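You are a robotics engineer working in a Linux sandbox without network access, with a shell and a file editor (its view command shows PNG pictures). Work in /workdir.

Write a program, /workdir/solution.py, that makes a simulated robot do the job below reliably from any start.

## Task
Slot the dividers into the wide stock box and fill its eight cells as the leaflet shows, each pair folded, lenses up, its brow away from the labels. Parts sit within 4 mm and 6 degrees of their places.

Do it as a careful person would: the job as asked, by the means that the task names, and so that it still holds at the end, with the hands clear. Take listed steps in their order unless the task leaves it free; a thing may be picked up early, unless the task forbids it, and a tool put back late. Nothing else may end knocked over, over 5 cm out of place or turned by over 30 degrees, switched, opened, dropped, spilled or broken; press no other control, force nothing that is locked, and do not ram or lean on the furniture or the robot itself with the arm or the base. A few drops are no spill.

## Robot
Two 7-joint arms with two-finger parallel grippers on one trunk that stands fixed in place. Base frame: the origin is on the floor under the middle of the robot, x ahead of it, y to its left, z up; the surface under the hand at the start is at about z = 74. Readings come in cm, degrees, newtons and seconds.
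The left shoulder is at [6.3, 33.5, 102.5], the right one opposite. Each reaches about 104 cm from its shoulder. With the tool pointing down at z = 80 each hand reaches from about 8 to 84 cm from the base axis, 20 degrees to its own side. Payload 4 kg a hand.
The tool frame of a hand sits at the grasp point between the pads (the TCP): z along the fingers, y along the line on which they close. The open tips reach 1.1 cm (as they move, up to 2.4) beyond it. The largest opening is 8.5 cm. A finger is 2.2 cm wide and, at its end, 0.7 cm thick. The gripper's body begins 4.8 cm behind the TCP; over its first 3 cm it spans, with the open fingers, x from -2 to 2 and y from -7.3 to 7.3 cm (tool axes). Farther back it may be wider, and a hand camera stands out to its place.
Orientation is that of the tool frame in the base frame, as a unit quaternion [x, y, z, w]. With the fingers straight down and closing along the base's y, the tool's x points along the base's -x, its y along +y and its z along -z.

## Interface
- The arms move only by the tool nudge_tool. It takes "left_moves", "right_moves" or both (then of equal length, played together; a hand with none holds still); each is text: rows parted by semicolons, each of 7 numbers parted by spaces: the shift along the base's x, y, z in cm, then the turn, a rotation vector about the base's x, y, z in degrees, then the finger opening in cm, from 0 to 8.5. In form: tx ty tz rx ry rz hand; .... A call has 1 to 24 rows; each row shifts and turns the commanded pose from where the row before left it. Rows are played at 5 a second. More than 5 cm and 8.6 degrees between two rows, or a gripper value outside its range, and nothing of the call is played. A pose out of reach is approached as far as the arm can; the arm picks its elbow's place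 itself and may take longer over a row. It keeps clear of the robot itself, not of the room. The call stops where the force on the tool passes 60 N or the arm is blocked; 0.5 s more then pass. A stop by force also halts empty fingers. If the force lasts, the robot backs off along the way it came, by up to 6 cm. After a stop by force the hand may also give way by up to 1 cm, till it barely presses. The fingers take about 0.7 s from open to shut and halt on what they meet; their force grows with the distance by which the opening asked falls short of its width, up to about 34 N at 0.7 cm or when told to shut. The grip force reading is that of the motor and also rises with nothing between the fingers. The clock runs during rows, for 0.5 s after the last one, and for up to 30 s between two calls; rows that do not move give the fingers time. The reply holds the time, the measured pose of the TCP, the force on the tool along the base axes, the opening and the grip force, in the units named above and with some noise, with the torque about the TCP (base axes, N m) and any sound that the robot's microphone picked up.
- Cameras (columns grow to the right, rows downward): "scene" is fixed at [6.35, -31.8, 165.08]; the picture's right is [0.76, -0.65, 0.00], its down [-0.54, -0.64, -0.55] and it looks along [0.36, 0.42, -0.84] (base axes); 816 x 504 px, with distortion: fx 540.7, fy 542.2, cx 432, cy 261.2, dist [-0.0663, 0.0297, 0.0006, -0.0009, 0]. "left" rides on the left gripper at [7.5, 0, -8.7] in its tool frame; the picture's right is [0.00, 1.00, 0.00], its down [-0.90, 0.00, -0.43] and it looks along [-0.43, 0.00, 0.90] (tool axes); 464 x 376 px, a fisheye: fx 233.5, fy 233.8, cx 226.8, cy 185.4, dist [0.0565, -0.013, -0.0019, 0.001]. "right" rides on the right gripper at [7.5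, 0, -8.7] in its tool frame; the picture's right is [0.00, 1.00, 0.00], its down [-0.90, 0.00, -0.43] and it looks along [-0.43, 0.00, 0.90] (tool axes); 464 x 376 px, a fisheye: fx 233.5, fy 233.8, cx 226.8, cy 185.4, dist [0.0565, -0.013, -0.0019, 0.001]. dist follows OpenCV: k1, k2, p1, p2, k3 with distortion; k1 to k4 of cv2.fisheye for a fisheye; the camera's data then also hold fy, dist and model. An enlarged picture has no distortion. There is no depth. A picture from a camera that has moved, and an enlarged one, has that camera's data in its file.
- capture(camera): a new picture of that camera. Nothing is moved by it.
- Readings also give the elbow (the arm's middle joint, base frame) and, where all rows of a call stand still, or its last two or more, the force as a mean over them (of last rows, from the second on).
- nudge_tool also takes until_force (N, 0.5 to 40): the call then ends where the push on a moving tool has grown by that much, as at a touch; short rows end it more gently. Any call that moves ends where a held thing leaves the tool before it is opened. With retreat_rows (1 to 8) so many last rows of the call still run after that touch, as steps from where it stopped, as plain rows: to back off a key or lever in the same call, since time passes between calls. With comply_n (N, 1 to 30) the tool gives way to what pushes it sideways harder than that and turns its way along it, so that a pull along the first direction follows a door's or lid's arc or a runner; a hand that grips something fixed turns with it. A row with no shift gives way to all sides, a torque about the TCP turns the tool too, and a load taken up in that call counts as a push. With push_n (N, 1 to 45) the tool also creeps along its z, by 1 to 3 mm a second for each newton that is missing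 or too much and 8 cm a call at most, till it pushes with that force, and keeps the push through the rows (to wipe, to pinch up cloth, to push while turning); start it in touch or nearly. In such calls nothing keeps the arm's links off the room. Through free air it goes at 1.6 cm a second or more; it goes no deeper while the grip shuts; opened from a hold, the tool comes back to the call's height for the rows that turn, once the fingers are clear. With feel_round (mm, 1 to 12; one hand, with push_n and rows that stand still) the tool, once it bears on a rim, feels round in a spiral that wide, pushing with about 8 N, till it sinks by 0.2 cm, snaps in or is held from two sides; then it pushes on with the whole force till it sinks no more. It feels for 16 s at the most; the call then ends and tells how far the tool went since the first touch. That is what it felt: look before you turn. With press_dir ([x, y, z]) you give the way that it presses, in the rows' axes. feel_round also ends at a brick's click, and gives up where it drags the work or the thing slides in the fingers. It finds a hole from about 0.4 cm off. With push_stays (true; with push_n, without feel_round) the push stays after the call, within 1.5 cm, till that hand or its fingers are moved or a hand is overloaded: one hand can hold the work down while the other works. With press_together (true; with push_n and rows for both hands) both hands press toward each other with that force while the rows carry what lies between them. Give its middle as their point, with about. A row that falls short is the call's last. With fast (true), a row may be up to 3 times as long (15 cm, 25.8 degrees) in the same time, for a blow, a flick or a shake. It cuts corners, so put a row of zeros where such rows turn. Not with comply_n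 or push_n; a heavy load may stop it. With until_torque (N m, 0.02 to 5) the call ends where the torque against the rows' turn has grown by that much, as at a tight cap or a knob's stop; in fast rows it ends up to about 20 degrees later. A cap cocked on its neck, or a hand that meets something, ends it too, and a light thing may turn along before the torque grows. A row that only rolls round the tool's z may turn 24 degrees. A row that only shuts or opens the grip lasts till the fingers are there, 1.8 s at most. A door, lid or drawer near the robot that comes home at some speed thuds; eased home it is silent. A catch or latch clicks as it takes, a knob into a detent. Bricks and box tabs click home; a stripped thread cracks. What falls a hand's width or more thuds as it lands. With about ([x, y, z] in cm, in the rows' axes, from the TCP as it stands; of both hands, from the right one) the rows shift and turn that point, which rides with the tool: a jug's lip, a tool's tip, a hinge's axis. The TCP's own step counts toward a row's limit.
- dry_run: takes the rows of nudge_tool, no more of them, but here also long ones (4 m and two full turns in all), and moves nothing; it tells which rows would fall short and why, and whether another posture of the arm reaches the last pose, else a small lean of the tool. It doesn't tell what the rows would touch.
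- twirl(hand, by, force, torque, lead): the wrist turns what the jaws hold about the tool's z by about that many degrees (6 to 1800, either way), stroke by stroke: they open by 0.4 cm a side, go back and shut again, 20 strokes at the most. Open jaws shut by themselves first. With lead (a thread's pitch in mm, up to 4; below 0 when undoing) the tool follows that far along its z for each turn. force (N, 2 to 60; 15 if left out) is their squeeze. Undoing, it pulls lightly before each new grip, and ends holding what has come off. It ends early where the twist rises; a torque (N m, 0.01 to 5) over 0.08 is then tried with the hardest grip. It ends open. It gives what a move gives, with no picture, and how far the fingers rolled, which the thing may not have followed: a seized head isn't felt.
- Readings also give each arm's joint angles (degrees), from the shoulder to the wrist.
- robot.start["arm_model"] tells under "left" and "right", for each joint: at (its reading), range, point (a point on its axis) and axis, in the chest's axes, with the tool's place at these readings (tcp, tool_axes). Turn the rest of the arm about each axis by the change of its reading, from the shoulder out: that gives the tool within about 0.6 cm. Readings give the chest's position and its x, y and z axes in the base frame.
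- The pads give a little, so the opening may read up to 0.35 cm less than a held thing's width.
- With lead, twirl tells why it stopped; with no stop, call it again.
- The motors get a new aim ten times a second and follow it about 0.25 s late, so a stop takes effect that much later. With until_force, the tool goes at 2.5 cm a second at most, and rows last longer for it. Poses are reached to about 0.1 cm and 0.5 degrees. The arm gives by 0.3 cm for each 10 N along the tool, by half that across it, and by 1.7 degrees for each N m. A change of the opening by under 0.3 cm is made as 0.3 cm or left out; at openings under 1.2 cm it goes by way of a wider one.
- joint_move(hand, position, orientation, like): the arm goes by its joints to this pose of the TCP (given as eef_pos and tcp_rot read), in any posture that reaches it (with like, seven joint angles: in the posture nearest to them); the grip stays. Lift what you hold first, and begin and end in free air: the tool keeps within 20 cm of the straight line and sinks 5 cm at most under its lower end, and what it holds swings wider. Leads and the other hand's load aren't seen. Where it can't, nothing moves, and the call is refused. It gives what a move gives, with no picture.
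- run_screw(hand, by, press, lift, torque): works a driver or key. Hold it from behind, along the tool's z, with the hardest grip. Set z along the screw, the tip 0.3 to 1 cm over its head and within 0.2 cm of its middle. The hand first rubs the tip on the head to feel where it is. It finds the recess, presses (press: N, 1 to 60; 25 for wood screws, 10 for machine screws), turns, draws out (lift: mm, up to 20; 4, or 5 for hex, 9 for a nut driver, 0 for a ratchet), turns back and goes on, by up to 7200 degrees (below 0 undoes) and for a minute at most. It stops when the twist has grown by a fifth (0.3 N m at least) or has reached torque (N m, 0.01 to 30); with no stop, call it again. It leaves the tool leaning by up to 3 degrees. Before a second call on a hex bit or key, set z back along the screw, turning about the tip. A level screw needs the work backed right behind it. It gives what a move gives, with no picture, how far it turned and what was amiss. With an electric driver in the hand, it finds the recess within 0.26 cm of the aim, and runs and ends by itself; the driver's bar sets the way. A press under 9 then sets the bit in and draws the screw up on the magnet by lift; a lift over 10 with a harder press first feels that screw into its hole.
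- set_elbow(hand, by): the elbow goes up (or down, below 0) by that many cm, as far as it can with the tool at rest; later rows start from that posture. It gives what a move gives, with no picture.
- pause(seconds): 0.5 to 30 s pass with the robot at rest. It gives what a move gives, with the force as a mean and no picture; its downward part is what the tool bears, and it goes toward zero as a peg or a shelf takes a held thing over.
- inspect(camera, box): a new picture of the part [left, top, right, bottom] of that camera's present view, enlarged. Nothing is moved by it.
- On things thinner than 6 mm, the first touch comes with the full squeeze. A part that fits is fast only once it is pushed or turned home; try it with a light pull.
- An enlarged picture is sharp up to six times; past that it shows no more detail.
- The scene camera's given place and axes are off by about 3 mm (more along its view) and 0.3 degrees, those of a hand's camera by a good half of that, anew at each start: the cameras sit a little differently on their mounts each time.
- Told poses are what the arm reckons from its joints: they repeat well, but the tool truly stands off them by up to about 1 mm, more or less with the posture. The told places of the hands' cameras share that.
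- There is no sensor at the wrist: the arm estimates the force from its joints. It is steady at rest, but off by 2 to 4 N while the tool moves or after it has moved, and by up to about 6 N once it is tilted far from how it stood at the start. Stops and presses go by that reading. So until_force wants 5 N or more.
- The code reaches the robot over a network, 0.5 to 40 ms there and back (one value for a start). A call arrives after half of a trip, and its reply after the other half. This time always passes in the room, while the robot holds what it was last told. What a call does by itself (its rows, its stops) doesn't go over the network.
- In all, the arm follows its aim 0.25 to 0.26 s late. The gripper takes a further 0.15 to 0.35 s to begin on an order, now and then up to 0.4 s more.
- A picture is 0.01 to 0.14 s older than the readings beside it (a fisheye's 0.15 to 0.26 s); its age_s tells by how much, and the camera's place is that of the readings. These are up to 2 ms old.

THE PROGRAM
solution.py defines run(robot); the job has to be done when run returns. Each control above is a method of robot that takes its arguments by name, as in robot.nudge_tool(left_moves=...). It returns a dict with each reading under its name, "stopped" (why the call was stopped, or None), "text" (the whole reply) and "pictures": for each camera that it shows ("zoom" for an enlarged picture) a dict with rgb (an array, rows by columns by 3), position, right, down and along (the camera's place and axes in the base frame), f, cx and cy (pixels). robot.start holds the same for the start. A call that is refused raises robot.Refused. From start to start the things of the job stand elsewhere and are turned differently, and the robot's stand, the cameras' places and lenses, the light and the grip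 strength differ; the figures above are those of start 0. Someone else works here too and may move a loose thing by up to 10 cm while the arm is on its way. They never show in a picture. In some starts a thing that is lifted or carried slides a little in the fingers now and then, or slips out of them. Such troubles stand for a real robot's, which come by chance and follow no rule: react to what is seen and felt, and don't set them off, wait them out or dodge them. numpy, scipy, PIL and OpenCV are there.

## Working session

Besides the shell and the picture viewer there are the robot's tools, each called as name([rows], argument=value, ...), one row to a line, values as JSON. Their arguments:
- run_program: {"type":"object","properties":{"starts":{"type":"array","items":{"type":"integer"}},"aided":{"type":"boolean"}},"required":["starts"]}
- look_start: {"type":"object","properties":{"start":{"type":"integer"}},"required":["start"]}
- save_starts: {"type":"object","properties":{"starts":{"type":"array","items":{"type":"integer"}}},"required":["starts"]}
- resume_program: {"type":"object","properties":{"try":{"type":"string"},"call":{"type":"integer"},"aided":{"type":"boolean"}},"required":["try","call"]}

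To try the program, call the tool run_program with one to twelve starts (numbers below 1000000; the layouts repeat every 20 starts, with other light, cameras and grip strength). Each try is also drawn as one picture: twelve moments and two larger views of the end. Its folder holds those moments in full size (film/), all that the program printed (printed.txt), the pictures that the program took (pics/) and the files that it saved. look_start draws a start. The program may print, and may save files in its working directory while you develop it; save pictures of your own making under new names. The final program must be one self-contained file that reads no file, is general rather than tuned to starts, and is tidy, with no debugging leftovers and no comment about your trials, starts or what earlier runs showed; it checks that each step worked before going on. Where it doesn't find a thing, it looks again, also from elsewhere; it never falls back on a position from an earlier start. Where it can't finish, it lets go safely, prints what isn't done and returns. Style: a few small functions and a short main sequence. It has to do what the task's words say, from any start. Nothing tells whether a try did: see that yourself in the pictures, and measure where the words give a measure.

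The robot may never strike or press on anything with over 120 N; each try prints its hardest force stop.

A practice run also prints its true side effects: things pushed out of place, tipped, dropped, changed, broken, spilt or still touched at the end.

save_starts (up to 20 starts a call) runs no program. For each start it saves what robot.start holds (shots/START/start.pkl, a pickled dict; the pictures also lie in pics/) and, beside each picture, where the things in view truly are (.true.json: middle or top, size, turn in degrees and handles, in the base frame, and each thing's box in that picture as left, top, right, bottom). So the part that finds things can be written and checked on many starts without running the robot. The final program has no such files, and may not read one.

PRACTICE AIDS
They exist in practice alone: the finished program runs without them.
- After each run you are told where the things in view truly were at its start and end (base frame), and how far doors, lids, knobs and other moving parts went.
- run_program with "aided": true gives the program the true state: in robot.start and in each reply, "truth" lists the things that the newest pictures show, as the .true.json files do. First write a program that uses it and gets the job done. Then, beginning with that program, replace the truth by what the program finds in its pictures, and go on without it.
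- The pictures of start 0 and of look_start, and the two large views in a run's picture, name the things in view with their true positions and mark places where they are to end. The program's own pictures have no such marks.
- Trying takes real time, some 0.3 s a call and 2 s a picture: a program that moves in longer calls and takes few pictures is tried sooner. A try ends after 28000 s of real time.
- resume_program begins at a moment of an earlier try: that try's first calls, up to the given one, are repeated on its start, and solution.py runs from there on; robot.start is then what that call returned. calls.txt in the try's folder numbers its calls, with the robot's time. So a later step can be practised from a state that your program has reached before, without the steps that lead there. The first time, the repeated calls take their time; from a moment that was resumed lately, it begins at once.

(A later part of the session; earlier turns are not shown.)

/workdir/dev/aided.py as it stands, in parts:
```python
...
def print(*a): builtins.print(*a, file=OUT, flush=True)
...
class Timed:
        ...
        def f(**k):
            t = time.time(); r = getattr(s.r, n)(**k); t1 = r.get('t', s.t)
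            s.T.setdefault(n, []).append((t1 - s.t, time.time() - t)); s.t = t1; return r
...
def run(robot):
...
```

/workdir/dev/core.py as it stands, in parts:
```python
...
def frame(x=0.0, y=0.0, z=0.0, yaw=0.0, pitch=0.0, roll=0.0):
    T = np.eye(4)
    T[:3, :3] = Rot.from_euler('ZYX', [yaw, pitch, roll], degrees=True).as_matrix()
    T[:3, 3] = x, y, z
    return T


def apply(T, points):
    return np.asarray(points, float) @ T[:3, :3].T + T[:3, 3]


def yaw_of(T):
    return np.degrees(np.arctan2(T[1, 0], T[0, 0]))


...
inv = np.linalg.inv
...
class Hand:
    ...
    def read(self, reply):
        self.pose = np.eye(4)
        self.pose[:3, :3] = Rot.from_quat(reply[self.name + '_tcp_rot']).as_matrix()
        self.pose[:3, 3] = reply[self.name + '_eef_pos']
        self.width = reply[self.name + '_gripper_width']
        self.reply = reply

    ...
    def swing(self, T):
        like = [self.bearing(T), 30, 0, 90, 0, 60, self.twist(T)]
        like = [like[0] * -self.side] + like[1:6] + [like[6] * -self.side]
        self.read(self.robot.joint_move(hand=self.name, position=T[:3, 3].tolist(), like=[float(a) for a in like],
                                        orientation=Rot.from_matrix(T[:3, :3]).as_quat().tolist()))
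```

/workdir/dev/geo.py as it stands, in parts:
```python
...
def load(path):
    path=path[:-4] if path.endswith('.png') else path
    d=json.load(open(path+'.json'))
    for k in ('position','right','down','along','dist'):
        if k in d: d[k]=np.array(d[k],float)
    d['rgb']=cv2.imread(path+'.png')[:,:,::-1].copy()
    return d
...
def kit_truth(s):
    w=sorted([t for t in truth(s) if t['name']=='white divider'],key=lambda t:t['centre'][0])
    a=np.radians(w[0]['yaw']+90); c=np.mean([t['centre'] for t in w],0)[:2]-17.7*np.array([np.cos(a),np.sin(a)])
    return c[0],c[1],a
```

```bash
cd /workdir && cat > dev/logs.py <<'E'
import pickle, cv2, numpy as np, glob
def log(run):
    L=pickle.load(open(glob.glob(f'/workdir/runs/{run}/log.pkl')[0],'rb'))
    for e in L:
        p=e['pic']; p['rgb']=cv2.imdecode(p.pop('png'),1)[:,:,::-1].copy()
        for k in ('position','right','down','along','dist'):
            if k in p: p[k]=np.array(p[k],float)
    return L
def mont(ims,cols,out='/tmp/m.png',labels=None,scale=1):
    if scale!=1: ims=[cv2.resize(i,None,fx=scale,fy=scale,interpolation=cv2.INTER_AREA if scale<1 else cv2.INTER_CUBIC) for i in ims]
    h=max(i.shape[0] for i in ims); w=max(i.shape[1] for i in ims); rows=(len(ims)+cols-1)//cols
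    M=np.zeros((rows*h,cols*w,3),np.uint8)
    for k,i in enumerate(ims):
        i=np.ascontiguousarray(i[:,:,::-1] if i.ndim==3 else np.dstack([i]*3))
        if labels: cv2.putText(i,str(labels[k]),(4,14),0,0.5,(0,0,255),1)
        M[k//cols*h:k//cols*h+i.shape[0],k%cols*w:k%cols*w+i.shape[1]]=i
    cv2.imwrite(out,M)
E
python - <<'E'
import sys; sys.path.insert(0,'dev')
from logs import *
ims=[];lab=[]
def add(run,f):
    for i,e in enumerate(log(run)):
        if f(e['tag']): ims.append(e['pic']['rgb']); lab.append(run[9:]+' '+str(i)+' '+e['tag'])
add('013_start6',lambda t:'brown' in t)
add('013_start10',lambda t:t in('lost green reading glasses','carried green reading glasses','carried yellow sunglasses','carried red sunglasses'))
add('013_start11',lambda t:t in('lost brown divider',))
add('013_start2',lambda t:t in('lost white divider',))
L=log('013_start17'); ims.append(L[10]['pic']['rgb']); lab.append('17 calib')
mont(ims,4,labels=lab)
print([ (i,e['tag']) for i,e in enumerate(L[:20])])
E
```

```text
[(0, 'survey'), (1, 'surveyzoom'), (2, 'surveyzoom'), (3, 'surveyzoom'), (4, 'surveyzoom'), (5, 'survey'), (6, 'surveyzoom'), (7, 'surveyzoom'), (8, 'surveyzoom'), (9, 'surveyzoom'), (10, 'calib'), (11, 'calib'), (12, 'calib'), (13, 'calib'), (14, 'calib'), (15, 'calib'), (16, 'calib'), (17, 'calib'), (18, 'hover brown divider'), (19, 'close brown divider')]
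```

View /tmp/m.png

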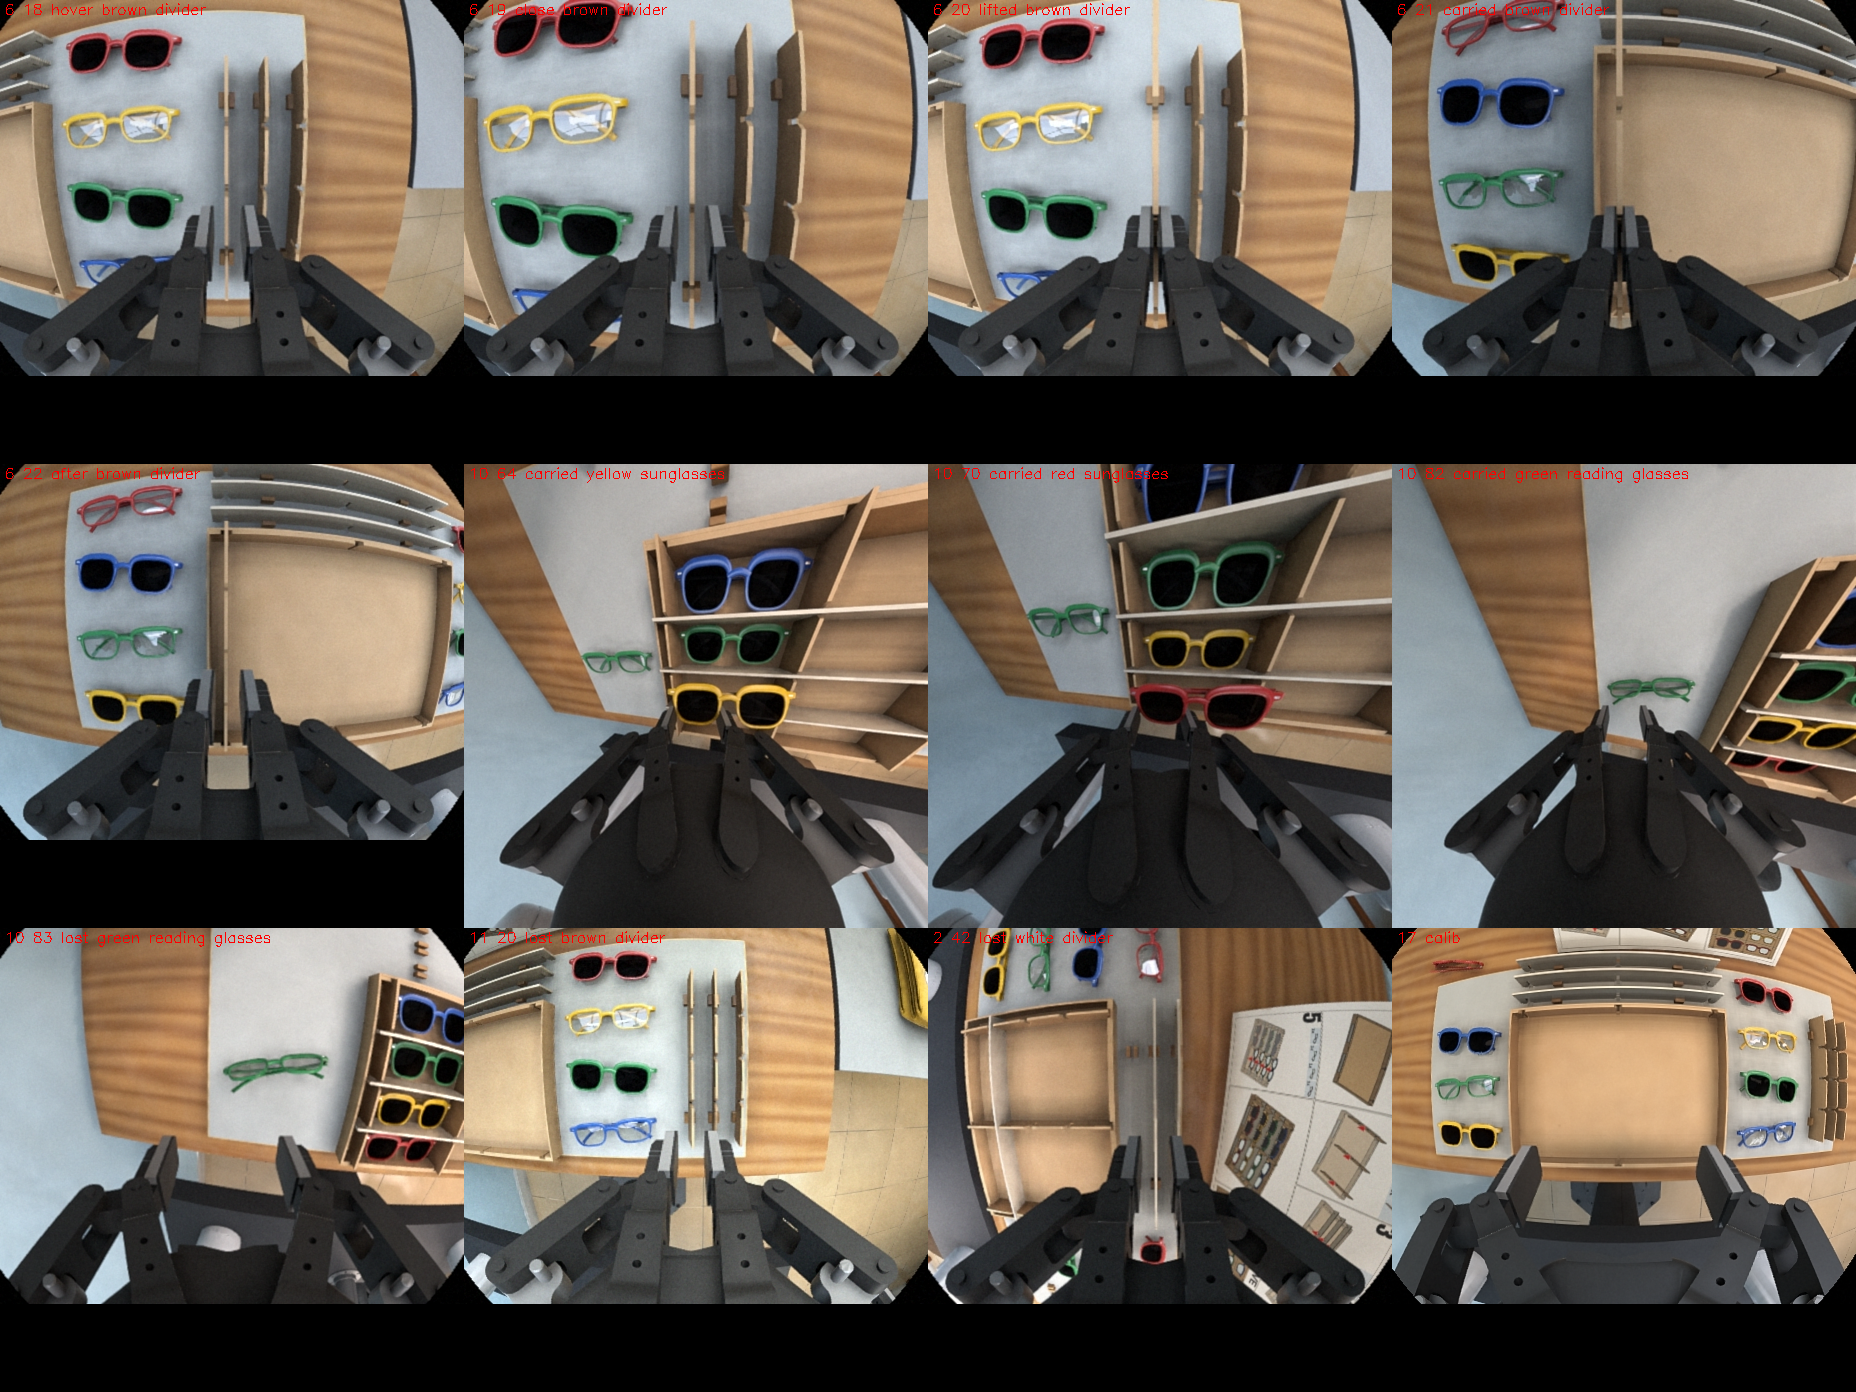

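```bash
cd /workdir && cat > dev/vis.py <<'E'
from scipy.optimize import least_squares
from scipy.spatial import cKDTree
from scipy import ndimage


def offset(v):
    T = np.eye(4)
    T[:3, :3] = Rot.from_rotvec(v[3:], degrees=True).as_matrix()
    T[:3, 3] = v[:3]
    return T


class View:
    def __init__(self, picture, mount):
        self.told = np.eye(4)
        self.told[:3] = np.array([picture[k] for k in ('right', 'down', 'along', 'position')], float).T
        self.camera = self.told @ mount
        self.focus = np.array([picture['f'], picture.get('fy', picture['f'])])
        self.centre = np.array([picture['cx'], picture['cy']])
        self.dist = picture.get('dist')
        self.rgb = np.asarray(picture['rgb'])
        self.log = np.log(cv2.GaussianBlur(self.rgb.astype(np.float32), (0, 0), 0.6) + 8)
        gripper = (self.log.max(2) < 4.4) & (self.log[..., 0] - self.log[..., 2] < 0.15)
        self.clear = 1 - cv2.dilate(gripper.astype(np.float32), np.ones((3, 3)))

    def project(self, points, camera=None):
        p = apply(inv(self.camera if camera is None else camera), points)
        if self.dist is None:
            return p[..., :2] / np.maximum(p[..., 2:], 1e-3) * self.focus + self.centre
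        r = np.linalg.norm(p[..., :2], axis=-1, keepdims=True) + 1e-9
        angle = np.arctan2(r, p[..., 2:])
        return p[..., :2] / r * angle * np.polyval([*self.dist[::-1], 1], angle ** 2) * self.focus + self.centre

    def sample(self, image, points):
        uv = self.project(points).astype(np.float32).reshape(len(points), -1, 2)
        return cv2.remap(image, uv, None, cv2.INTER_LINEAR).reshape(points.shape[:-1] + image.shape[2:])


def stripe(start, end, width):
    """Sample points of a thin top face: rows of (point, direction along, direction across, width)."""
    start, end = np.array(start, float), np.array(end, float)
    n = int(np.linalg.norm(end - start))
    along = (end - start) / np.linalg.norm(end - start)
    return np.array([[*p, *along, *np.cross(along, [0, 0, 1]), width] for p in np.linspace(start, end, n)])


RIM = np.vstack([stripe([x, -16, 0], [x, 16, 0], 0.7) for x in (-12, 12)] +
                [stripe([-11, y, 0], [11, y, 0], 0.3) for y in (-16.72, 16.72)])
STEP = 0.025


def stripe_response(view, T, model, reach):
    """How well each sample point looks like the middle of a lit top face, for sideways shifts up to reach."""
    n, pad = int(reach / STEP), 24
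    t = np.arange(-n - pad, n + pad + 1) * STEP
    points = apply(T, model[:, None, None, :3] + model[:, None, None, 6:9] * t[:, None, None] +
                   model[:, None, None, 3:6] * np.linspace(-0.4, 0.4, 5)[:, None])
    colour, clear = view.sample(view.log, points).mean(2), view.sample(view.clear, points).min(2)
    edge = np.linalg.norm(np.roll(colour, -2, 1) - np.roll(colour, 2, 1), axis=2) * (clear > 0.9)
    light = colour.mean(2)
    half = np.round(model[:, 9:] / 2 / STEP).astype(int)
    at = lambda image, shift: np.take_along_axis(image, np.arange(pad, pad + 2 * n + 1) + shift, 1)
    lit = at(light, 0 * half) > np.minimum(at(light, -half - 5), at(light, half + 5))
    return np.sqrt(np.minimum(at(edge, -half) * at(edge, half), 0.3)) * lit, t[pad:-pad]


def match_stripes(view, T, model, reach):
    """Model points with the pixel at which each is seen, the picture direction across the stripe and a weight."""
    response, t = stripe_response(view, T, model, reach)
    best = response.argmax(1)
    peak = response.max(1)
    near = np.maximum(response - 0.7 * peak[:, None], 0) * (abs(t - t[best, None]) < 0.13)
    good = (peak > 0.04) & (best > 0) & (best < len(t) - 1)
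    model, shift = model[good], (near[good] @ t) / near[good].sum(1)
    seen = model[:, :3] + model[:, 6:9] * shift[:, None]
    uv = view.project(apply(T, seen))
    along = view.project(apply(T, seen + 0.1 * model[:, 3:6])) - uv
    normal = along[:, ::-1] * [1, -1] / np.linalg.norm(along, axis=1, keepdims=True)
    per_cm = abs(((view.project(apply(T, seen + 0.1 * model[:, 6:9])) - uv) * normal).sum(1)) * 10
    return model[:, :3], uv, normal * (np.minimum(peak[good] / 0.12, 1) / np.maximum(per_cm, 10))[:, None]


def misfit(view, T, match, camera=None):
    points, uv, normal = match
    return ((view.project(apply(T, points), camera) - uv) * normal).sum(1) / 0.03


def solve(residuals, spread):
    """Robust least squares with a prior of the given spread about zero."""
    spread = np.array(spread, float)

    def soft(v):
        r = residuals(v * spread)
        return np.r_[np.sign(r) * np.sqrt(2 * np.log1p(r * r / 2)), v]
    return least_squares(soft, np.zeros(len(spread)), diff_step=None, x_scale=1.0, max_nfev=30, xtol=1e-4, ftol=1e-4).x * spread


def calibrate(views, box):
    """Camera mounting error and box pose that make all views of the rim agree."""
    mount = np.zeros(6)
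    place = lambda v: box @ frame(*v)
    for reach in (0.9, 0.6, 0.3, 0.2):
        for view in views:
            view.camera = view.told @ offset(mount)
        matches = [match_stripes(view, box, RIM, reach) for view in views]
        softness = 1 if reach < 0.5 else 5
        v = solve(lambda v: np.concatenate([misfit(view, place(v[6:]), m, view.told @ offset(mount + v[:6])) / softness
                                            for view, m in zip(views, matches)] + [(mount + v[:6]) / 0.15]), [1] * 10)
        mount, box = mount + v[:6], place(v[6:])
    return offset(mount), box
E
cat > dev/t1.py <<'E'
import sys,time; sys.path.insert(0,'dev')
from logs import *; from geo import kit_truth
exec(open('dev/core.py').read()); exec(open('dev/vis.py').read())
import os
cal={}
for run in sorted(os.listdir('runs')):
    if run[:3] not in('012','013'): continue
    L=log(run); s=int(run.split('start')[1]); x,y,a=kit_truth(s%20); B=frame(x,y,78.4,np.degrees(a))
    for hand in('left','right'):
        V=[View(e['pic'],np.eye(4)) for e in L if e['tag'] in('calib','survey') and e['hand']==hand]
        t=time.time(); M,box=calibrate(V,B@frame(0.3,-0.3,0.1,0.5)); cal[run,hand]=M
        for v in V: v.camera=v.told@M
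        r=[misfit(v,box,match_stripes(v,box,RIM,0.2)) for v in V]
        E=inv(B)@box
        print(run,hand,len(V),'mount',M[:3,3].round(2),Rot.from_matrix(M[:3,:3]).as_rotvec(degrees=True).round(2),'box err',E[:3,3].round(2),'%.2f'%yaw_of(E),[(len(q),round(float(np.median(abs(q))*.03),3)) for q in r],'%.1fs'%(time.time()-t))
pickle.dump(cal,open('dev/cal.pkl','wb'))
E
python dev/t1.py
```

```text
012_start0 left 5 mount [-0.13 -0.07 -0.28] [-0.3   0.33 -0.28] box err [ 0.09  0.09 -0.07] 0.43 [(101, 0.013), (92, 0.021), (97, 0.018), (97, 0.019), (91, 0.013)] 0.4s
012_start0 right 5 mount [ 0.17  0.12 -0.07] [-0.14 -0.01  0.11] box err [0.03 0.1  0.1 ] -0.07 [(80, 0.014), (81, 0.033), (91, 0.02), (71, 0.02), (82, 0.012)] 0.4s
012_start1 left 5 mount [0.08 0.02 0.02] [-0.07 -0.01 -0.03] box err [ 0.01 -0.03 -0.12] 0.17 [(103, 0.016), (81, 0.022), (88, 0.025), (90, 0.023), (86, 0.017)] 0.4s
012_start1 right 5 mount [0.08 0.12 0.03] [-0.2  -0.02  0.09] box err [ 0.06 -0.05  0.15] -0.00 [(92, 0.021), (90, 0.022), (88, 0.013), (90, 0.021), (94, 0.012)] 0.4s
013_start10 left 5 mount [-0.04  0.04 -0.18] [-0.28  0.19  0.03] box err [-0.06  0.21 -0.26] 0.02 [(99, 0.017), (89, 0.025), (91, 0.023), (93, 0.026), (86, 0.026)] 0.4s
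013_start10 right 5 mount [-0.01  0.3   0.19] [ 0.26  0.01 -0.29] box err [-0.09  0.26 -0.04] 0.25 [(97, 0.021), (87, 0.024), (90, 0.021), (78, 0.013), (89, 0.017)] 0.4s
013_start11 left 5 mount [-0.13  0.05  0.06] [-0.25  0.1   0.24] box err [ 0.04 -0.05 -0.42] -0.02 [(102, 0.015), (89, 0.03), (86, 0.021), (91, 0.021), (88, 0.019)] 0.4s
013_start11 right 3 mount [ 0.31  0.06 -1.75] [-0.4  -0.03 -0.23] box err [ 0.1  -0.16  2.01] 0.21 [(101, 0.014), (93, 0.032), (87, 0.017)] 0.3s
013_start15 left 5 mount [-0.22 -0.08 -0.07] [-0.26  0.13  0.03] box err [ 0.12  0.09 -0.07] -0.02 [(95, 0.02), (96, 0.03), (99, 0.027), (95, 0.027), (87, 0.026)] 0.4s
013_start15 right 5 mount [-0.15 -0.    0.28] [-0.09  0.32 -0.04] box err [ 0.29  0.04 -0.02] -0.09 [(100, 0.027), (96, 0.024), (99, 0.024), (89, 0.019), (86, 0.017)] 0.4s
013_start16 left 5 mount [ 0.   -0.12 -0.16] [-0.19  0.16  0.15] box err [ 0.08  0.05 -0.19] -0.01 [(105, 0.012), (90, 0.029), (93, 0.014), (97, 0.016), (94, 0.013)] 0.4s
013_start16 right 5 mount [0.06 0.1  0.06] [-0.03  0.18 -0.34] box err [ 0.07  0.17 -0.03] 0.27 [(92, 0.016), (87, 0.017), (95, 0.019), (80, 0.012), (87, 0.033)] 0.4s
013_start17 left 5 mount [-0.   -0.01  0.12] [-0.18  0.12 -0.03] box err [ 0.11  0.05 -0.22] 0.11 [(101, 0.013), (89, 0.014), (92, 0.015), (94, 0.01), (84, 0.021)] 0.4s
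013_start17 right 5 mount [-0.1   0.15 -0.31] [ 0.21  0.07 -0.21] box err [ 0.1   0.12 -0.01] 0.21 [(94, 0.011), (81, 0.018), (93, 0.017), (78, 0.015), (85, 0.018)] 0.4s
013_start18 left 5 mount [ 0.19  0.1  -0.03] [-0.19  0.11  0.09] box err [ 0.11  0.07 -0.17] -0.04 [(91, 0.012), (85, 0.022), (83, 0.018), (87, 0.021), (86, 0.02)] 0.4s
013_start18 right 5 mount [0.15 0.02 0.11] [-0.08 -0.02  0.06] box err [ 0.03 -0.24  0.1 ] -0.12 [(75, 0.008), (81, 0.02), (69, 0.013), (73, 0.022), (86, 0.021)] 0.4s
013_start19 left 5 mount [ 0.16 -0.1   0.28] [-0.34  0.12  0.13] box err [ 0.21  0.19 -0.16] -0.00 [(104, 0.02), (92, 0.026), (86, 0.027), (91, 0.023), (91, 0.014)] 0.4s
013_start19 right 5 mount [-0.08 -0.05 -0.  ] [0.01 0.09 0.  ] box err [ 0.12  0.07 -0.15] -0.04 [(98, 0.017), (92, 0.026), (93, 0.025), (83, 0.025), (90, 0.017)] 0.4s
013_start2 left 5 mount [-0.04 -0.15  0.32] [-0.22  0.11  0.06] box err [-0.1   0.11 -0.29] 0.02 [(90, 0.016), (85, 0.011), (82, 0.018), (95, 0.022), (80, 0.017)] 0.4s
013_start2 right 5 mount [-0.05  0.01  0.01] [-0.13  0.09 -0.17] box err [-0.13  0.13  0.09] 0.18 [(80, 0.017), (82, 0.032), (98, 0.016), (81, 0.017), (87, 0.013)] 0.4s
013_start4 left 5 mount [0.05 0.1  0.02] [-0.28  0.17 -0.2 ] box err [ 0.19  0.1  -0.09] 0.04 [(99, 0.014), (98, 0.023), (97, 0.017), (96, 0.015), (94, 0.022)] 0.4s
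013_start4 right 5 mount [-0.23  0.17 -0.05] [-0.12 -0.05 -0.07] box err [ 0.14  0.06 -0.03] 0.01 [(83, 0.012), (91, 0.014), (91, 0.023), (87, 0.026), (91, 0.021)] 0.4s
013_start5 left 5 mount [-0.08 -0.35  0.28] [-0.42 -0.05  0.08] box err [ 0.08  0.14 -0.33] 0.18 [(105, 0.014), (95, 0.018), (96, 0.018), (97, 0.012), (89, 0.022)] 0.4s
013_start5 right 5 mount [0.32 0.26 0.14] [ 0.12 -0.1   0.16] box err [-0.12  0.11  0.08] -0.03 [(97, 0.013), (91, 0.02), (94, 0.014), (85, 0.01), (84, 0.04)] 0.4s
013_start6 left 5 mount [-0.03 -0.22  0.03] [-0.25 -0.04  0.02] box err [-0.07  0.14 -0.21] -0.03 [(102, 0.024), (83, 0.022), (82, 0.02), (93, 0.029), (81, 0.027)] 0.4s
013_start6 right 5 mount [-0.14  0.1  -0.19] [-0.05  0.4  -0.17] box err [-0.09  0.24 -0.04] 0.31 [(90, 0.018), (86, 0.027), (91, 0.022), (78, 0.027), (86, 0.02)] 0.4s
013_start7 left 5 mount [-0.18  0.08 -0.12] [-0.09  0.3  -0.03] box err [-0.25  0.17 -0.01] 0.21 [(104, 0.015), (88, 0.025), (92, 0.019), (96, 0.021), (90, 0.019)] 0.4s
013_start7 right 5 mount [ 0.25  0.11 -0.06] [-0.25  0.07 -0.04] box err [-0.18  0.1  -0.05] -0.08 [(84, 0.017), (83, 0.022), (83, 0.015), (82, 0.019), (89, 0.016)] 0.4s
```

```bash
cd /workdir && sed -i "s/self.centre = np.array(\[picture\['cx'\], picture\['cy'\]\])/self.centre = np.array([picture['cx'], picture['cy']]) - 0.5/" dev/vis.py && cat > dev/t2.py <<'E'
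import sys,time; sys.path.insert(0,'dev')
from logs import *; from geo import kit_truth
exec(open('dev/core.py').read()); exec(open('dev/vis.py').read())
ims=[]
for run in ['013_start4','013_start5','013_start16']:
    L=log(run)
    for i in (10,13,17):
        e=L[i]; v=View(e['pic'],np.eye(4)); im=cv2.resize(v.rgb[180:330,100:360],None,fx=2.4,fy=2.4,interpolation=cv2.INTER_CUBIC)
        w=e['width']/2
        for s in(1,-1):
            P=np.array([[x,s*y,z] for x in(1.1,-1.1) for y in(w,w+.68) for z in(1.1,-2.65)])
            uv=(v.project(apply(e['tool'],P))-[100,180]+.5)*2.4-.5
            for p in uv: cv2.circle(im,tuple(np.round(p).astype(int).tolist()),2,(255,0,0),-1)
        ims.append(im)
mont(ims,3)
print(inv(e['tool'])@v.told, e['width'])
E
python dev/t2.py
```

```text
[[ 1.89358485e-03 -9.02181557e-01 -4.31412169e-01  7.61485940e+00]
 [ 1.00000642e+00  1.48155695e-03  1.11216870e-03  5.14059888e-03]
 [-3.92425661e-04 -4.31421526e-01  9.02184351e-01 -8.69970056e+00]
 [ 0.00000000e+00  0.00000000e+00  0.00000000e+00  1.00000000e+00]] 8.51
```

View /tmp/m.png

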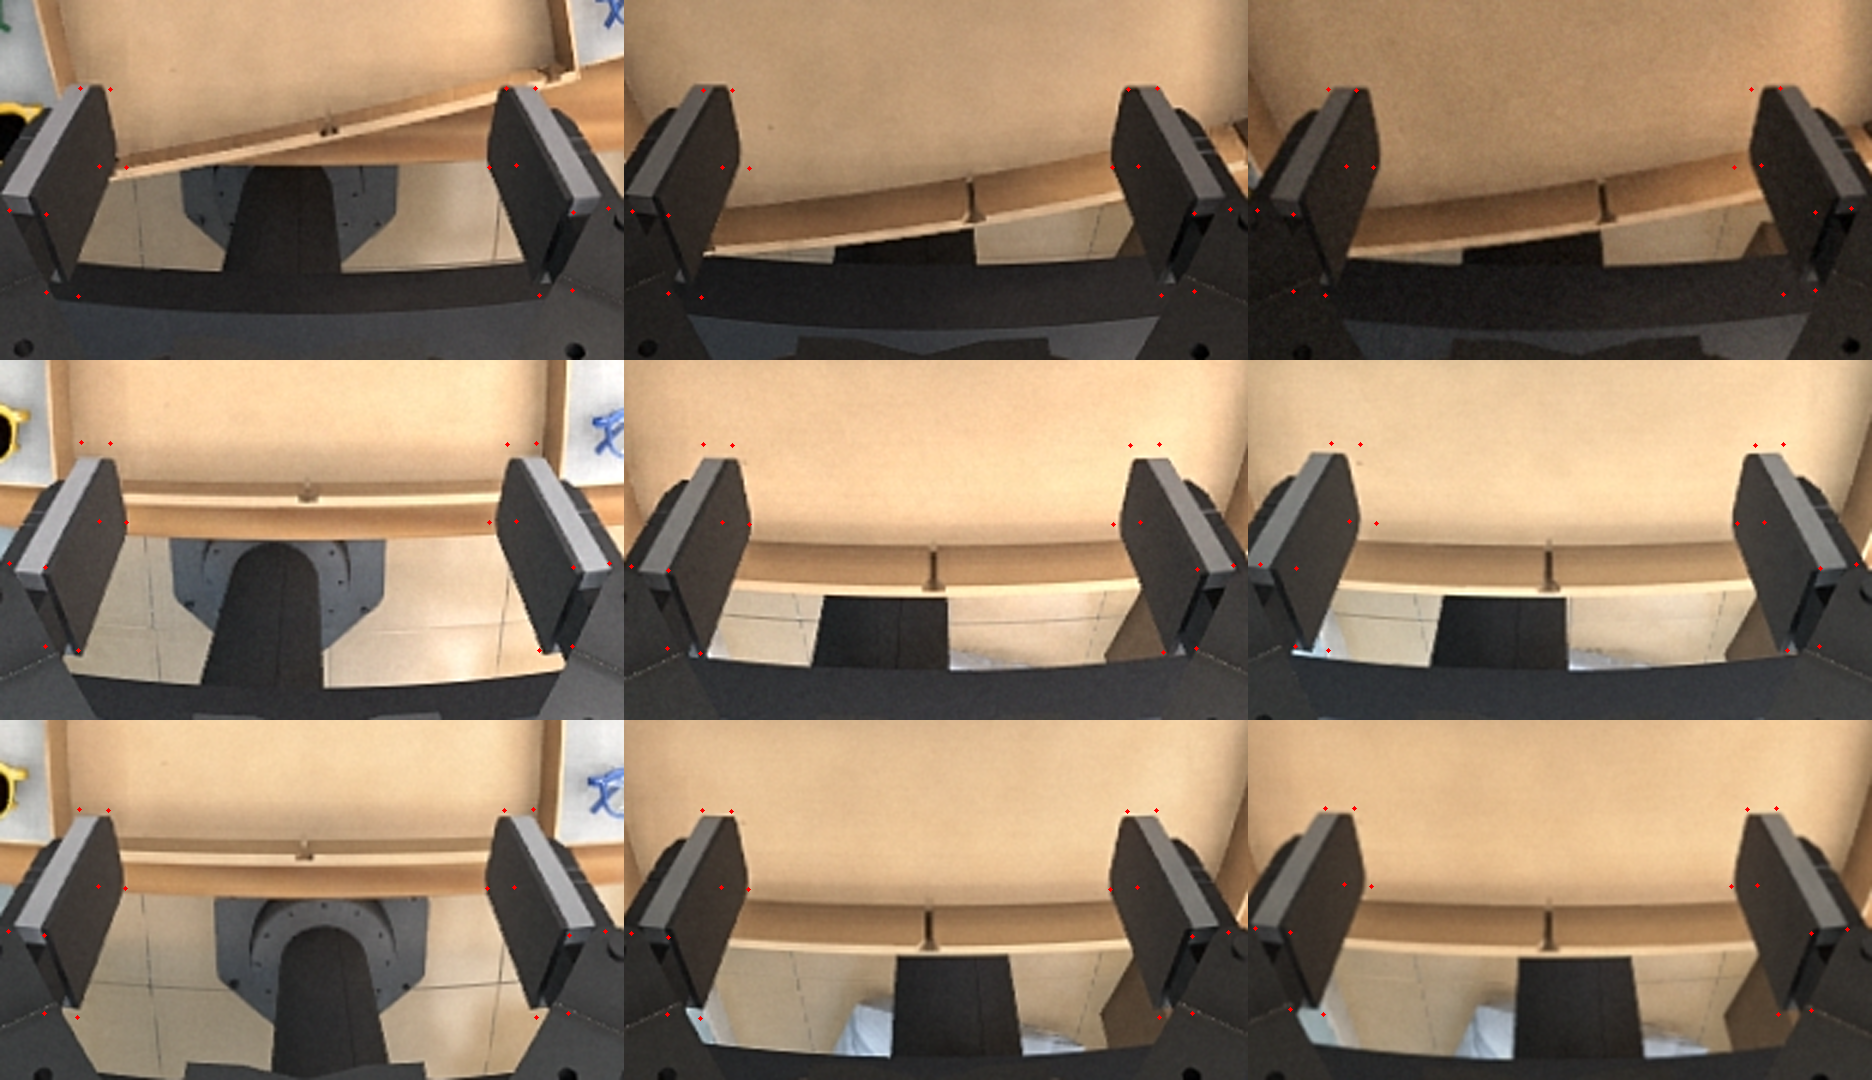

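```bash
cd /workdir && python - <<'E'
s=open('dev/vis.py').read()
a=s.index('def stripe(');b=s.index('RIM =')
s=s[:a]+'''def stripe(start, end, width, up=(0, 0, 1)):
    """Pieces of a thin face (or of an edge, at width 0): rows of middle, half span, direction across and width."""
    start, span = np.array(start, float), np.subtract(end, start)
    n = max(1, round(np.linalg.norm(span)))
    across = np.cross(span, up) / np.linalg.norm(np.cross(span, up))
    return np.array([[*start + span * (i + 0.5) / n, *span * 0.4 / n, *across, width] for i in range(n)])


PADS = np.vstack([stripe(np.multiply(a, [1, s, 1]), np.multiply(b, [1, s, 1]), 0, up) for s in (1, -1) for a, b, up in (
    ([1.1, 4.42, 1.1], [1.1, 4.6, 1.1], (0, 0, 1)), ([1.1, 4.6, 1.1], [1.1, 4.78, 1.1], (0, 0, 1)),
    ([-0.8, 4.25, 1.1], [0.8, 4.25, 1.1], (0, 0, 1)), ([-1.1, 4.25, -1.0], [-1.1, 4.25, 0.7], (1, 0, 0)))])
'''+s[b:]
s=s.replace("np.linspace(-0.4, 0.4, 5)","np.linspace(-1, 1, 5)")
s=s.replace("np.sqrt(np.minimum(at(edge, -half) * at(edge, half), 0.3)) * lit","np.sqrt(at(edge, -half) * at(edge, half)) * lit")
a=s.index('def calibrate(')
s=s[:a]+'''def calibrate(view, tool):
    """The camera's mounting error, from where it sees the open finger pads against a light ground."""
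    view.clear[:] = 1
    mount = np.zeros(6)
    for reach in (0.7, 0.3, 0.2):
        match = match_stripes(view, tool, PADS, reach)
        mount = solve(lambda v: misfit(view, tool, match, view.told @ offset(v)) * 0.2 / reach, [0.16] * 6)
        view.camera = view.told @ offset(mount)
    return offset(mount)


def fit_stripes(views, T, model, spread, reaches=(0.6, 0.3, 0.2)):
    """Pose of a model of thin faces that best explains the views, starting from T."""
    v = np.zeros(6)
    for reach in reaches:
        matches = [match_stripes(view, T @ offset(v), model, reach) for view in views]
        v = solve(lambda v: np.concatenate([misfit(view, T @ offset(v), m) * 0.2 / reach
                                            for view, m in zip(views, matches)]), spread)
    return T @ offset(v)
'''
open('dev/vis.py','w').write(s)
E
cat > dev/t1.py <<'E'
import sys,time; sys.path.insert(0,'dev')
from logs import *; from geo import kit_truth
exec(open('dev/core.py').read()); exec(open('dev/vis.py').read())
import os
cal={};MM=[];RR=[];EE=[]
for run in sorted(os.listdir('runs')):
    if run[:3] not in('012','013'): continue
    L=log(run); s=int(run.split('start')[1]); x,y,a=kit_truth(s%20); B=frame(x,y,78.4,np.degrees(a))
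    for hand in('left','right'):
        C=[e for e in L if e['tag'] in('calib',) and e['hand']==hand]; e=C[-1]
        v=View(e['pic'],np.eye(4)); M=calibrate(v,e['tool']); cal[run,hand]=M
        r=misfit(v,e['tool'],match_stripes(v,e['tool'],PADS,0.2))*.03
        m=np.r_[M[:3,3],Rot.from_matrix(M[:3,:3]).as_rotvec(degrees=True)]; MM.append(m)
        if len(r)==12: RR.append(r)
        out=[]
        for c in (C[0],C[-1]):
            E=inv(B)@fit_stripes([View(c['pic'],M)],B@frame(0.2,-0.2,0.1,0.5),RIM,[1,1,1,.01,.01,3]); out.append(np.r_[E[:3,3],yaw_of(E)])
        EE.append(out)
        print(run,hand,m.round(2),len(r),'%.3f'%r.std(),out[0].round(2),out[1].round(2))
np.set_printoptions(precision=3,suppress=True)
print(np.mean(MM,0),np.std(MM,0)); print(np.mean(RR,0)); print(np.mean(EE,0),np.std(EE,0))
pickle.dump(cal,open('dev/cal.pkl','wb'))
E
python dev/t1.py
```

```text
012_start0 left [-0.03 -0.09 -0.08  0.02  0.    0.06] 12 0.063 [ 0.26  0.1  -0.27  0.09] [ 0.11  0.06 -0.29 -0.03]
012_start0 right [ 0.16 -0.12  0.16  0.04  0.05  0.04] 12 0.070 [ 0.27  0.21 -0.08  0.04] [ 0.17  0.02 -0.23  0.05]
012_start1 left [-0.02 -0.09  0.1   0.03 -0.01 -0.03] 12 0.072 [ 0.14 -0.12 -0.28  0.37] [ 0.07 -0.02 -0.22  0.26]
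012_start1 right [-0.08 -0.11  0.24  0.04 -0.02  0.02] 12 0.072 [ 0.36  0.07 -0.08  0.11] [ 0.23  0.04 -0.15  0.09]
013_start10 left [ 0.03 -0.07  0.05  0.02  0.   -0.02] 12 0.083 [ 0.17  0.24 -0.46  0.03] [ 0.02  0.14 -0.54  0.12]
013_start10 right [ 0.07 -0.11  0.27  0.04  0.02  0.  ] 12 0.091 [ 0.11  0.08 -0.17  0.03] [ 0.12  0.03 -0.22  0.  ]
013_start11 left [-0.06  0.1  -0.02 -0.01 -0.02  0.03] 12 0.068 [ 0.09 -0.08 -0.37  0.09] [ 0.07 -0.07 -0.27  0.09]
013_start11 right [-0.21 -0.35 -0.17  0.06 -0.02  0.08] 9 0.041 [ 0.59  0.38  0.43 -0.1 ] [-0.21  0.45  0.37 -0.1 ]
013_start15 left [-0.17 -0.01  0.1   0.02 -0.04  0.05] 11 0.090 [ 0.16  0.1  -0.2  -0.07] [ 0.04  0.03 -0.22  0.07]
013_start15 right [-0.03 -0.09  0.27  0.04 -0.01 -0.02] 11 0.070 [ 0.4   0.14  0.02 -0.18] [ 0.36 -0.02 -0.04 -0.21]
013_start16 left [ 0.02 -0.14 -0.19  0.03  0.01  0.  ] 12 0.061 [ 0.19  0.13 -0.18  0.14] [ 0.15  0.06 -0.16  0.05]
013_start16 right [ 0.03 -0.09  0.13  0.03  0.01  0.03] 12 0.070 [ 0.23  0.17 -0.18 -0.11] [ 0.19  0.18 -0.08 -0.12]
013_start17 left [-0.06 -0.01  0.05  0.01 -0.02 -0.03] 12 0.070 [ 0.18  0.14 -0.19  0.06] [ 0.16  0.02 -0.1   0.14]
013_start17 right [-0.11 -0.05 -0.03  0.02 -0.03 -0.01] 12 0.067 [ 0.08  0.1  -0.38 -0.04] [ 0.04  0.01 -0.22  0.06]
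013_start18 left [ 0.13  0.   -0.03  0.01  0.03 -0.  ] 12 0.073 [ 0.28  0.13 -0.14 -0.  ] [ 0.23  0.1  -0.19  0.13]
013_start18 right [-0.02 -0.06  0.47  0.05 -0.01 -0.  ] 8 0.012 [ 0.01 -0.16 -0.55 -0.18] [-0.05 -0.16 -0.26  0.05]
013_start19 left [0.25 0.1  0.31 0.   0.07 0.02] 8 0.012 [ 0.17  0.08 -0.12  0.21] [ 0.09  0.05 -0.15  0.05]
013_start19 right [-0.01  0.03  0.13  0.    0.    0.02] 8 0.006 [-0.05 -0.01 -0.24 -0.08] [-0.06 -0.04 -0.2  -0.12]
013_start2 left [-0.09 -0.06  0.24  0.02 -0.02  0.03] 8 0.004 [ 0.06 -0.02 -0.58  0.01] [-0.09  0.08 -0.25  0.09]
013_start2 right [-0.03 -0.13  0.21  0.04 -0.01  0.01] 8 0.005 [ 0.15  0.01 -0.41  0.05] [-0.07  0.06 -0.15 -0.  ]
013_start4 left [ 0.11  0.08  0.07 -0.    0.01 -0.12] 12 0.069 [ 0.3   0.05 -0.21 -0.06] [ 0.23  0.01 -0.12 -0.06]
013_start4 right [-0.24  0.05  0.1   0.   -0.07 -0.03] 12 0.074 [ 0.25 -0.03 -0.2   0.06] [ 0.18 -0.   -0.25 -0.01]
013_start5 left [-0.08 -0.1   0.11  0.03 -0.02  0.  ] 8 0.017 [ 0.06  0.07 -0.12  0.14] [ 0.05 -0.   -0.13  0.36]
013_start5 right [ 0.26 -0.15  0.22  0.05  0.07  0.07] 12 0.068 [ 0.18 -0.03 -0.09  0.16] [ 0.15  0.04 -0.03  0.09]
013_start6 left [-0.03 -0.18  0.06  0.04 -0.02 -0.03] 8 0.016 [ 0.01  0.07 -0.23 -0.02] [-0.05  0.01 -0.27  0.22]
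013_start6 right [-0.01 -0.05 -0.03  0.02  0.01  0.02] 9 0.057 [ 0.04  0.32 -0.23 -0.04] [-0.03  0.2  -0.23  0.11]
013_start7 left [-0.09 -0.07  0.05  0.03 -0.02  0.02] 8 0.019 [-0.09  0.31 -0.23  0.09] [-0.19  0.15 -0.18  0.08]
013_start7 right [ 0.21 -0.23  0.03  0.05  0.05 -0.  ] 12 0.073 [ 0.27  0.1  -0.15 -0.15] [ 0.15  0.05 -0.3  -0.14]
[-0.004 -0.071  0.101  0.027  0.001  0.008] [0.122 0.097 0.144 0.019 0.031 0.039]
[ 0.023  0.    -0.02  -0.031  0.105  0.111 -0.018 -0.009  0.025  0.037
 -0.107 -0.104]
[[ 0.175  0.091 -0.21   0.022]
 [ 0.073  0.053 -0.182  0.047]] [[0.141 0.124 0.186 0.12 ]
 [0.132 0.106 0.142 0.121]]
```

```bash
cd /workdir && cat > dev/t3.py <<'E'
import sys,time; sys.path.insert(0,'dev')
from logs import *; from geo import kit_truth
exec(open('dev/core.py').read()); exec(open('dev/vis.py').read())
import os
np.set_printoptions(precision=3,suppress=True)
cal=pickle.load(open('dev/cal.pkl','rb')); D=[]
for run in sorted(os.listdir('runs')):
    if run[:3] not in('012','013'): continue
    L=log(run)
    for hand in('left','right'):
        C=[e for e in L if e['tag'] in('calib',) and e['hand']==hand]; e=C[-1]
        if len(C)<4: continue
        v=View(e['pic'],cal[run,hand]); v.clear[:]=1
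        m=match_stripes(v,e['tool'],PADS,0.35); D.append((v,e['tool'],m)); 
print([len(d[2][0]) for d in D])
def adj(P,g):
    P=P.copy(); front=P[:,0]>1.05; back=(P[:,0]<-1.05)|(P[:,2]<0.9)
    P[front,0]+=g[0]; P[back,0]+=g[1]; P[:,1]+=np.sign(P[:,1])*(g[2]+g[3]*(P[:,2]-1.1)*back+g[4]*P[:,0]*(~front&~back))
    return P
def res(p):
    g=p[:5]; out=[g/0.5]
    for i,(v,T,m) in enumerate(D):
        q=p[5+6*i:11+6*i]; r=misfit(v,T,(adj(m[0],g),m[1],m[2]),v.told@offset(q))*3
        out+=[r,q/0.15]
    return np.concatenate(out)
r=least_squares(res,np.zeros(5+6*len(D)),loss='soft_l1'); print(r.x[:5]); Q=r.x[5:].reshape(-1,6); print(Q.mean(0),Q.std(0))
print(np.array([misfit(v,T,(adj(m[0],r.x[:5]),m[1],m[2]),v.told@offset(q))*.03 for (v,T,m),q in zip(D,Q) if len(m[0])==12][:6]))
E
python dev/t3.py
```

```text
[12, 12, 12, 12, 12, 12, 12, 12, 12, 12, 12, 12, 12, 12, 12, 11, 12, 9, 11, 12, 12, 12, 12, 12, 12, 12, 12]
[-0.189  0.069  0.037  0.001 -0.01 ]
[ 0.003 -0.007 -0.004  0.001 -0.007 -0.002] [0.13  0.12  0.178 0.026 0.024 0.098]
[[ 0.011 -0.04   0.003 -0.004 -0.003  0.004  0.007 -0.22   0.002  0.003
  -0.003 -0.002]
 [ 0.005 -0.023  0.005  0.    -0.005 -0.001 -0.01   0.013 -0.003 -0.001
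  -0.002  0.008]
 [ 0.011 -0.009  0.001 -0.    -0.002  0.002 -0.008  0.015 -0.003  0.001
  -0.004  0.008]
 [ 0.003 -0.006  0.002  0.001 -0.008  0.003  0.001  0.003 -0.003 -0.005
   0.001  0.009]
 [ 0.044 -0.019  0.001 -0.002 -0.001  0.001 -0.023  0.03  -0.003  0.005
  -0.005  0.004]
 [-0.004  0.233 -0.001 -0.008  0.003  0.01   0.009 -0.158  0.001  0.007
  -0.018 -0.001]]
```

```bash
cd /workdir && python - <<'E'
s=open('dev/vis.py').read()
s=s.replace("""    ([1.1, 4.42, 1.1], [1.1, 4.6, 1.1], (0, 0, 1)), ([1.1, 4.6, 1.1], [1.1, 4.78, 1.1], (0, 0, 1)),
    ([-0.8, 4.25, 1.1], [0.8, 4.25, 1.1], (0, 0, 1)), ([-1.1, 4.25, -1.0], [-1.1, 4.25, 0.7], (1, 0, 0)))])""",
"""    ([0.91, 4.45, 1.1], [0.91, 4.6, 1.1], (0, 0, 1)), ([0.91, 4.6, 1.1], [0.91, 4.75, 1.1], (0, 0, 1)),
    ([-0.8, 4.29, 1.1], [0.7, 4.29, 1.1], (0, 0, 1)), ([-1.03, 4.29, -1.0], [-1.03, 4.29, 0.7], (1, 0, 0)))])""")
s=s.replace("""    view.clear[:] = 1
""","""    view.clear[:] = 1
    ground = np.median(view.sample(view.log, apply(tool, [[[0, y, 1.1] for y in range(-3, 4)]]))[..., 0])
    view.log = np.maximum(view.log[..., [0, 0, 0]], ground - 0.4)
""")
s=s.replace("view.told @ offset(v)) * 0.2 / reach, [0.16] * 6)","view.told @ offset(v)) * 0.4 / reach, [0.16] * 6)")
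open('dev/vis.py','w').write(s)
s=open('dev/t3.py').read()
s=s.replace("v=View(e['pic'],cal[run,hand]); v.clear[:]=1","v=View(e['pic'],np.eye(4)); calibrate(v,e['tool'])").replace("front=P[:,0]>1.05; back=(P[:,0]<-1.05)|(P[:,2]<0.9)","front=P[:,0]>0.85; back=(P[:,2]<0.9)")
open('dev/t3.py','w').write(s)
E
python dev/t3.py; python dev/t1.py | tail -9
```

```text
[12, 12, 12, 10, 12, 12, 12, 11, 11, 12, 12, 11, 12, 11, 10, 12, 12, 12, 12, 12, 12, 12, 12, 11, 11, 11, 10]
[ 0.053 -0.05  -0.062 -0.012  0.003]
[-0.003 -0.003 -0.01   0.001  0.008 -0.044] [0.128 0.123 0.177 0.026 0.04  0.094]
[[-0.003  0.003 -0.002  0.     0.003 -0.003  0.003 -0.001 -0.002 -0.001
   0.003  0.008]
 [-0.004  0.002 -0.001  0.003  0.003 -0.011  0.001 -0.004  0.002  0.
  -0.007  0.008]
 [-0.005  0.002  0.003  0.003 -0.007 -0.002  0.009 -0.001 -0.009 -0.001
   0.011  0.005]
 [-0.011  0.01   0.001  0.001 -0.004 -0.002  0.012  0.001 -0.007 -0.004
   0.009  0.011]
 [-0.009  0.009  0.003  0.     0.002 -0.004  0.004 -0.005  0.003  0.
  -0.018  0.009]
 [-0.005  0.007 -0.003 -0.003  0.004  0.002  0.001 -0.003 -0.004  0.006
   0.006 -0.008]]
013_start6 right [ 0.   -0.08 -0.36 -0.02 -0.    0.06] 11 0.025 [ 0.06  0.32  0.1  -0.06] [0.11 0.2  0.06 0.07]
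013_start7 left [-0.08 -0.1  -0.24 -0.01 -0.03 -0.02] 11 0.019 [-0.07  0.32  0.06  0.13] [-0.06  0.15  0.09  0.11]
013_start7 right [ 0.22 -0.07 -0.19 -0.02  0.04 -0.06] 10 0.015 [ 0.09 -0.12  0.07 -0.05] [ 0.08  0.05 -0.01 -0.08]
[ 0.003  0.003 -0.165 -0.028 -0.012 -0.053] [0.12  0.123 0.175 0.028 0.037 0.075]
[-0.01   0.002  0.004  0.008 -0.034 -0.041  0.01   0.001 -0.006 -0.006
  0.041  0.042]
[[0.091 0.085 0.062 0.083]
 [0.116 0.056 0.096 0.095]] [[0.099 0.122 0.117 0.115]
 [0.079 0.073 0.065 0.124]]
```

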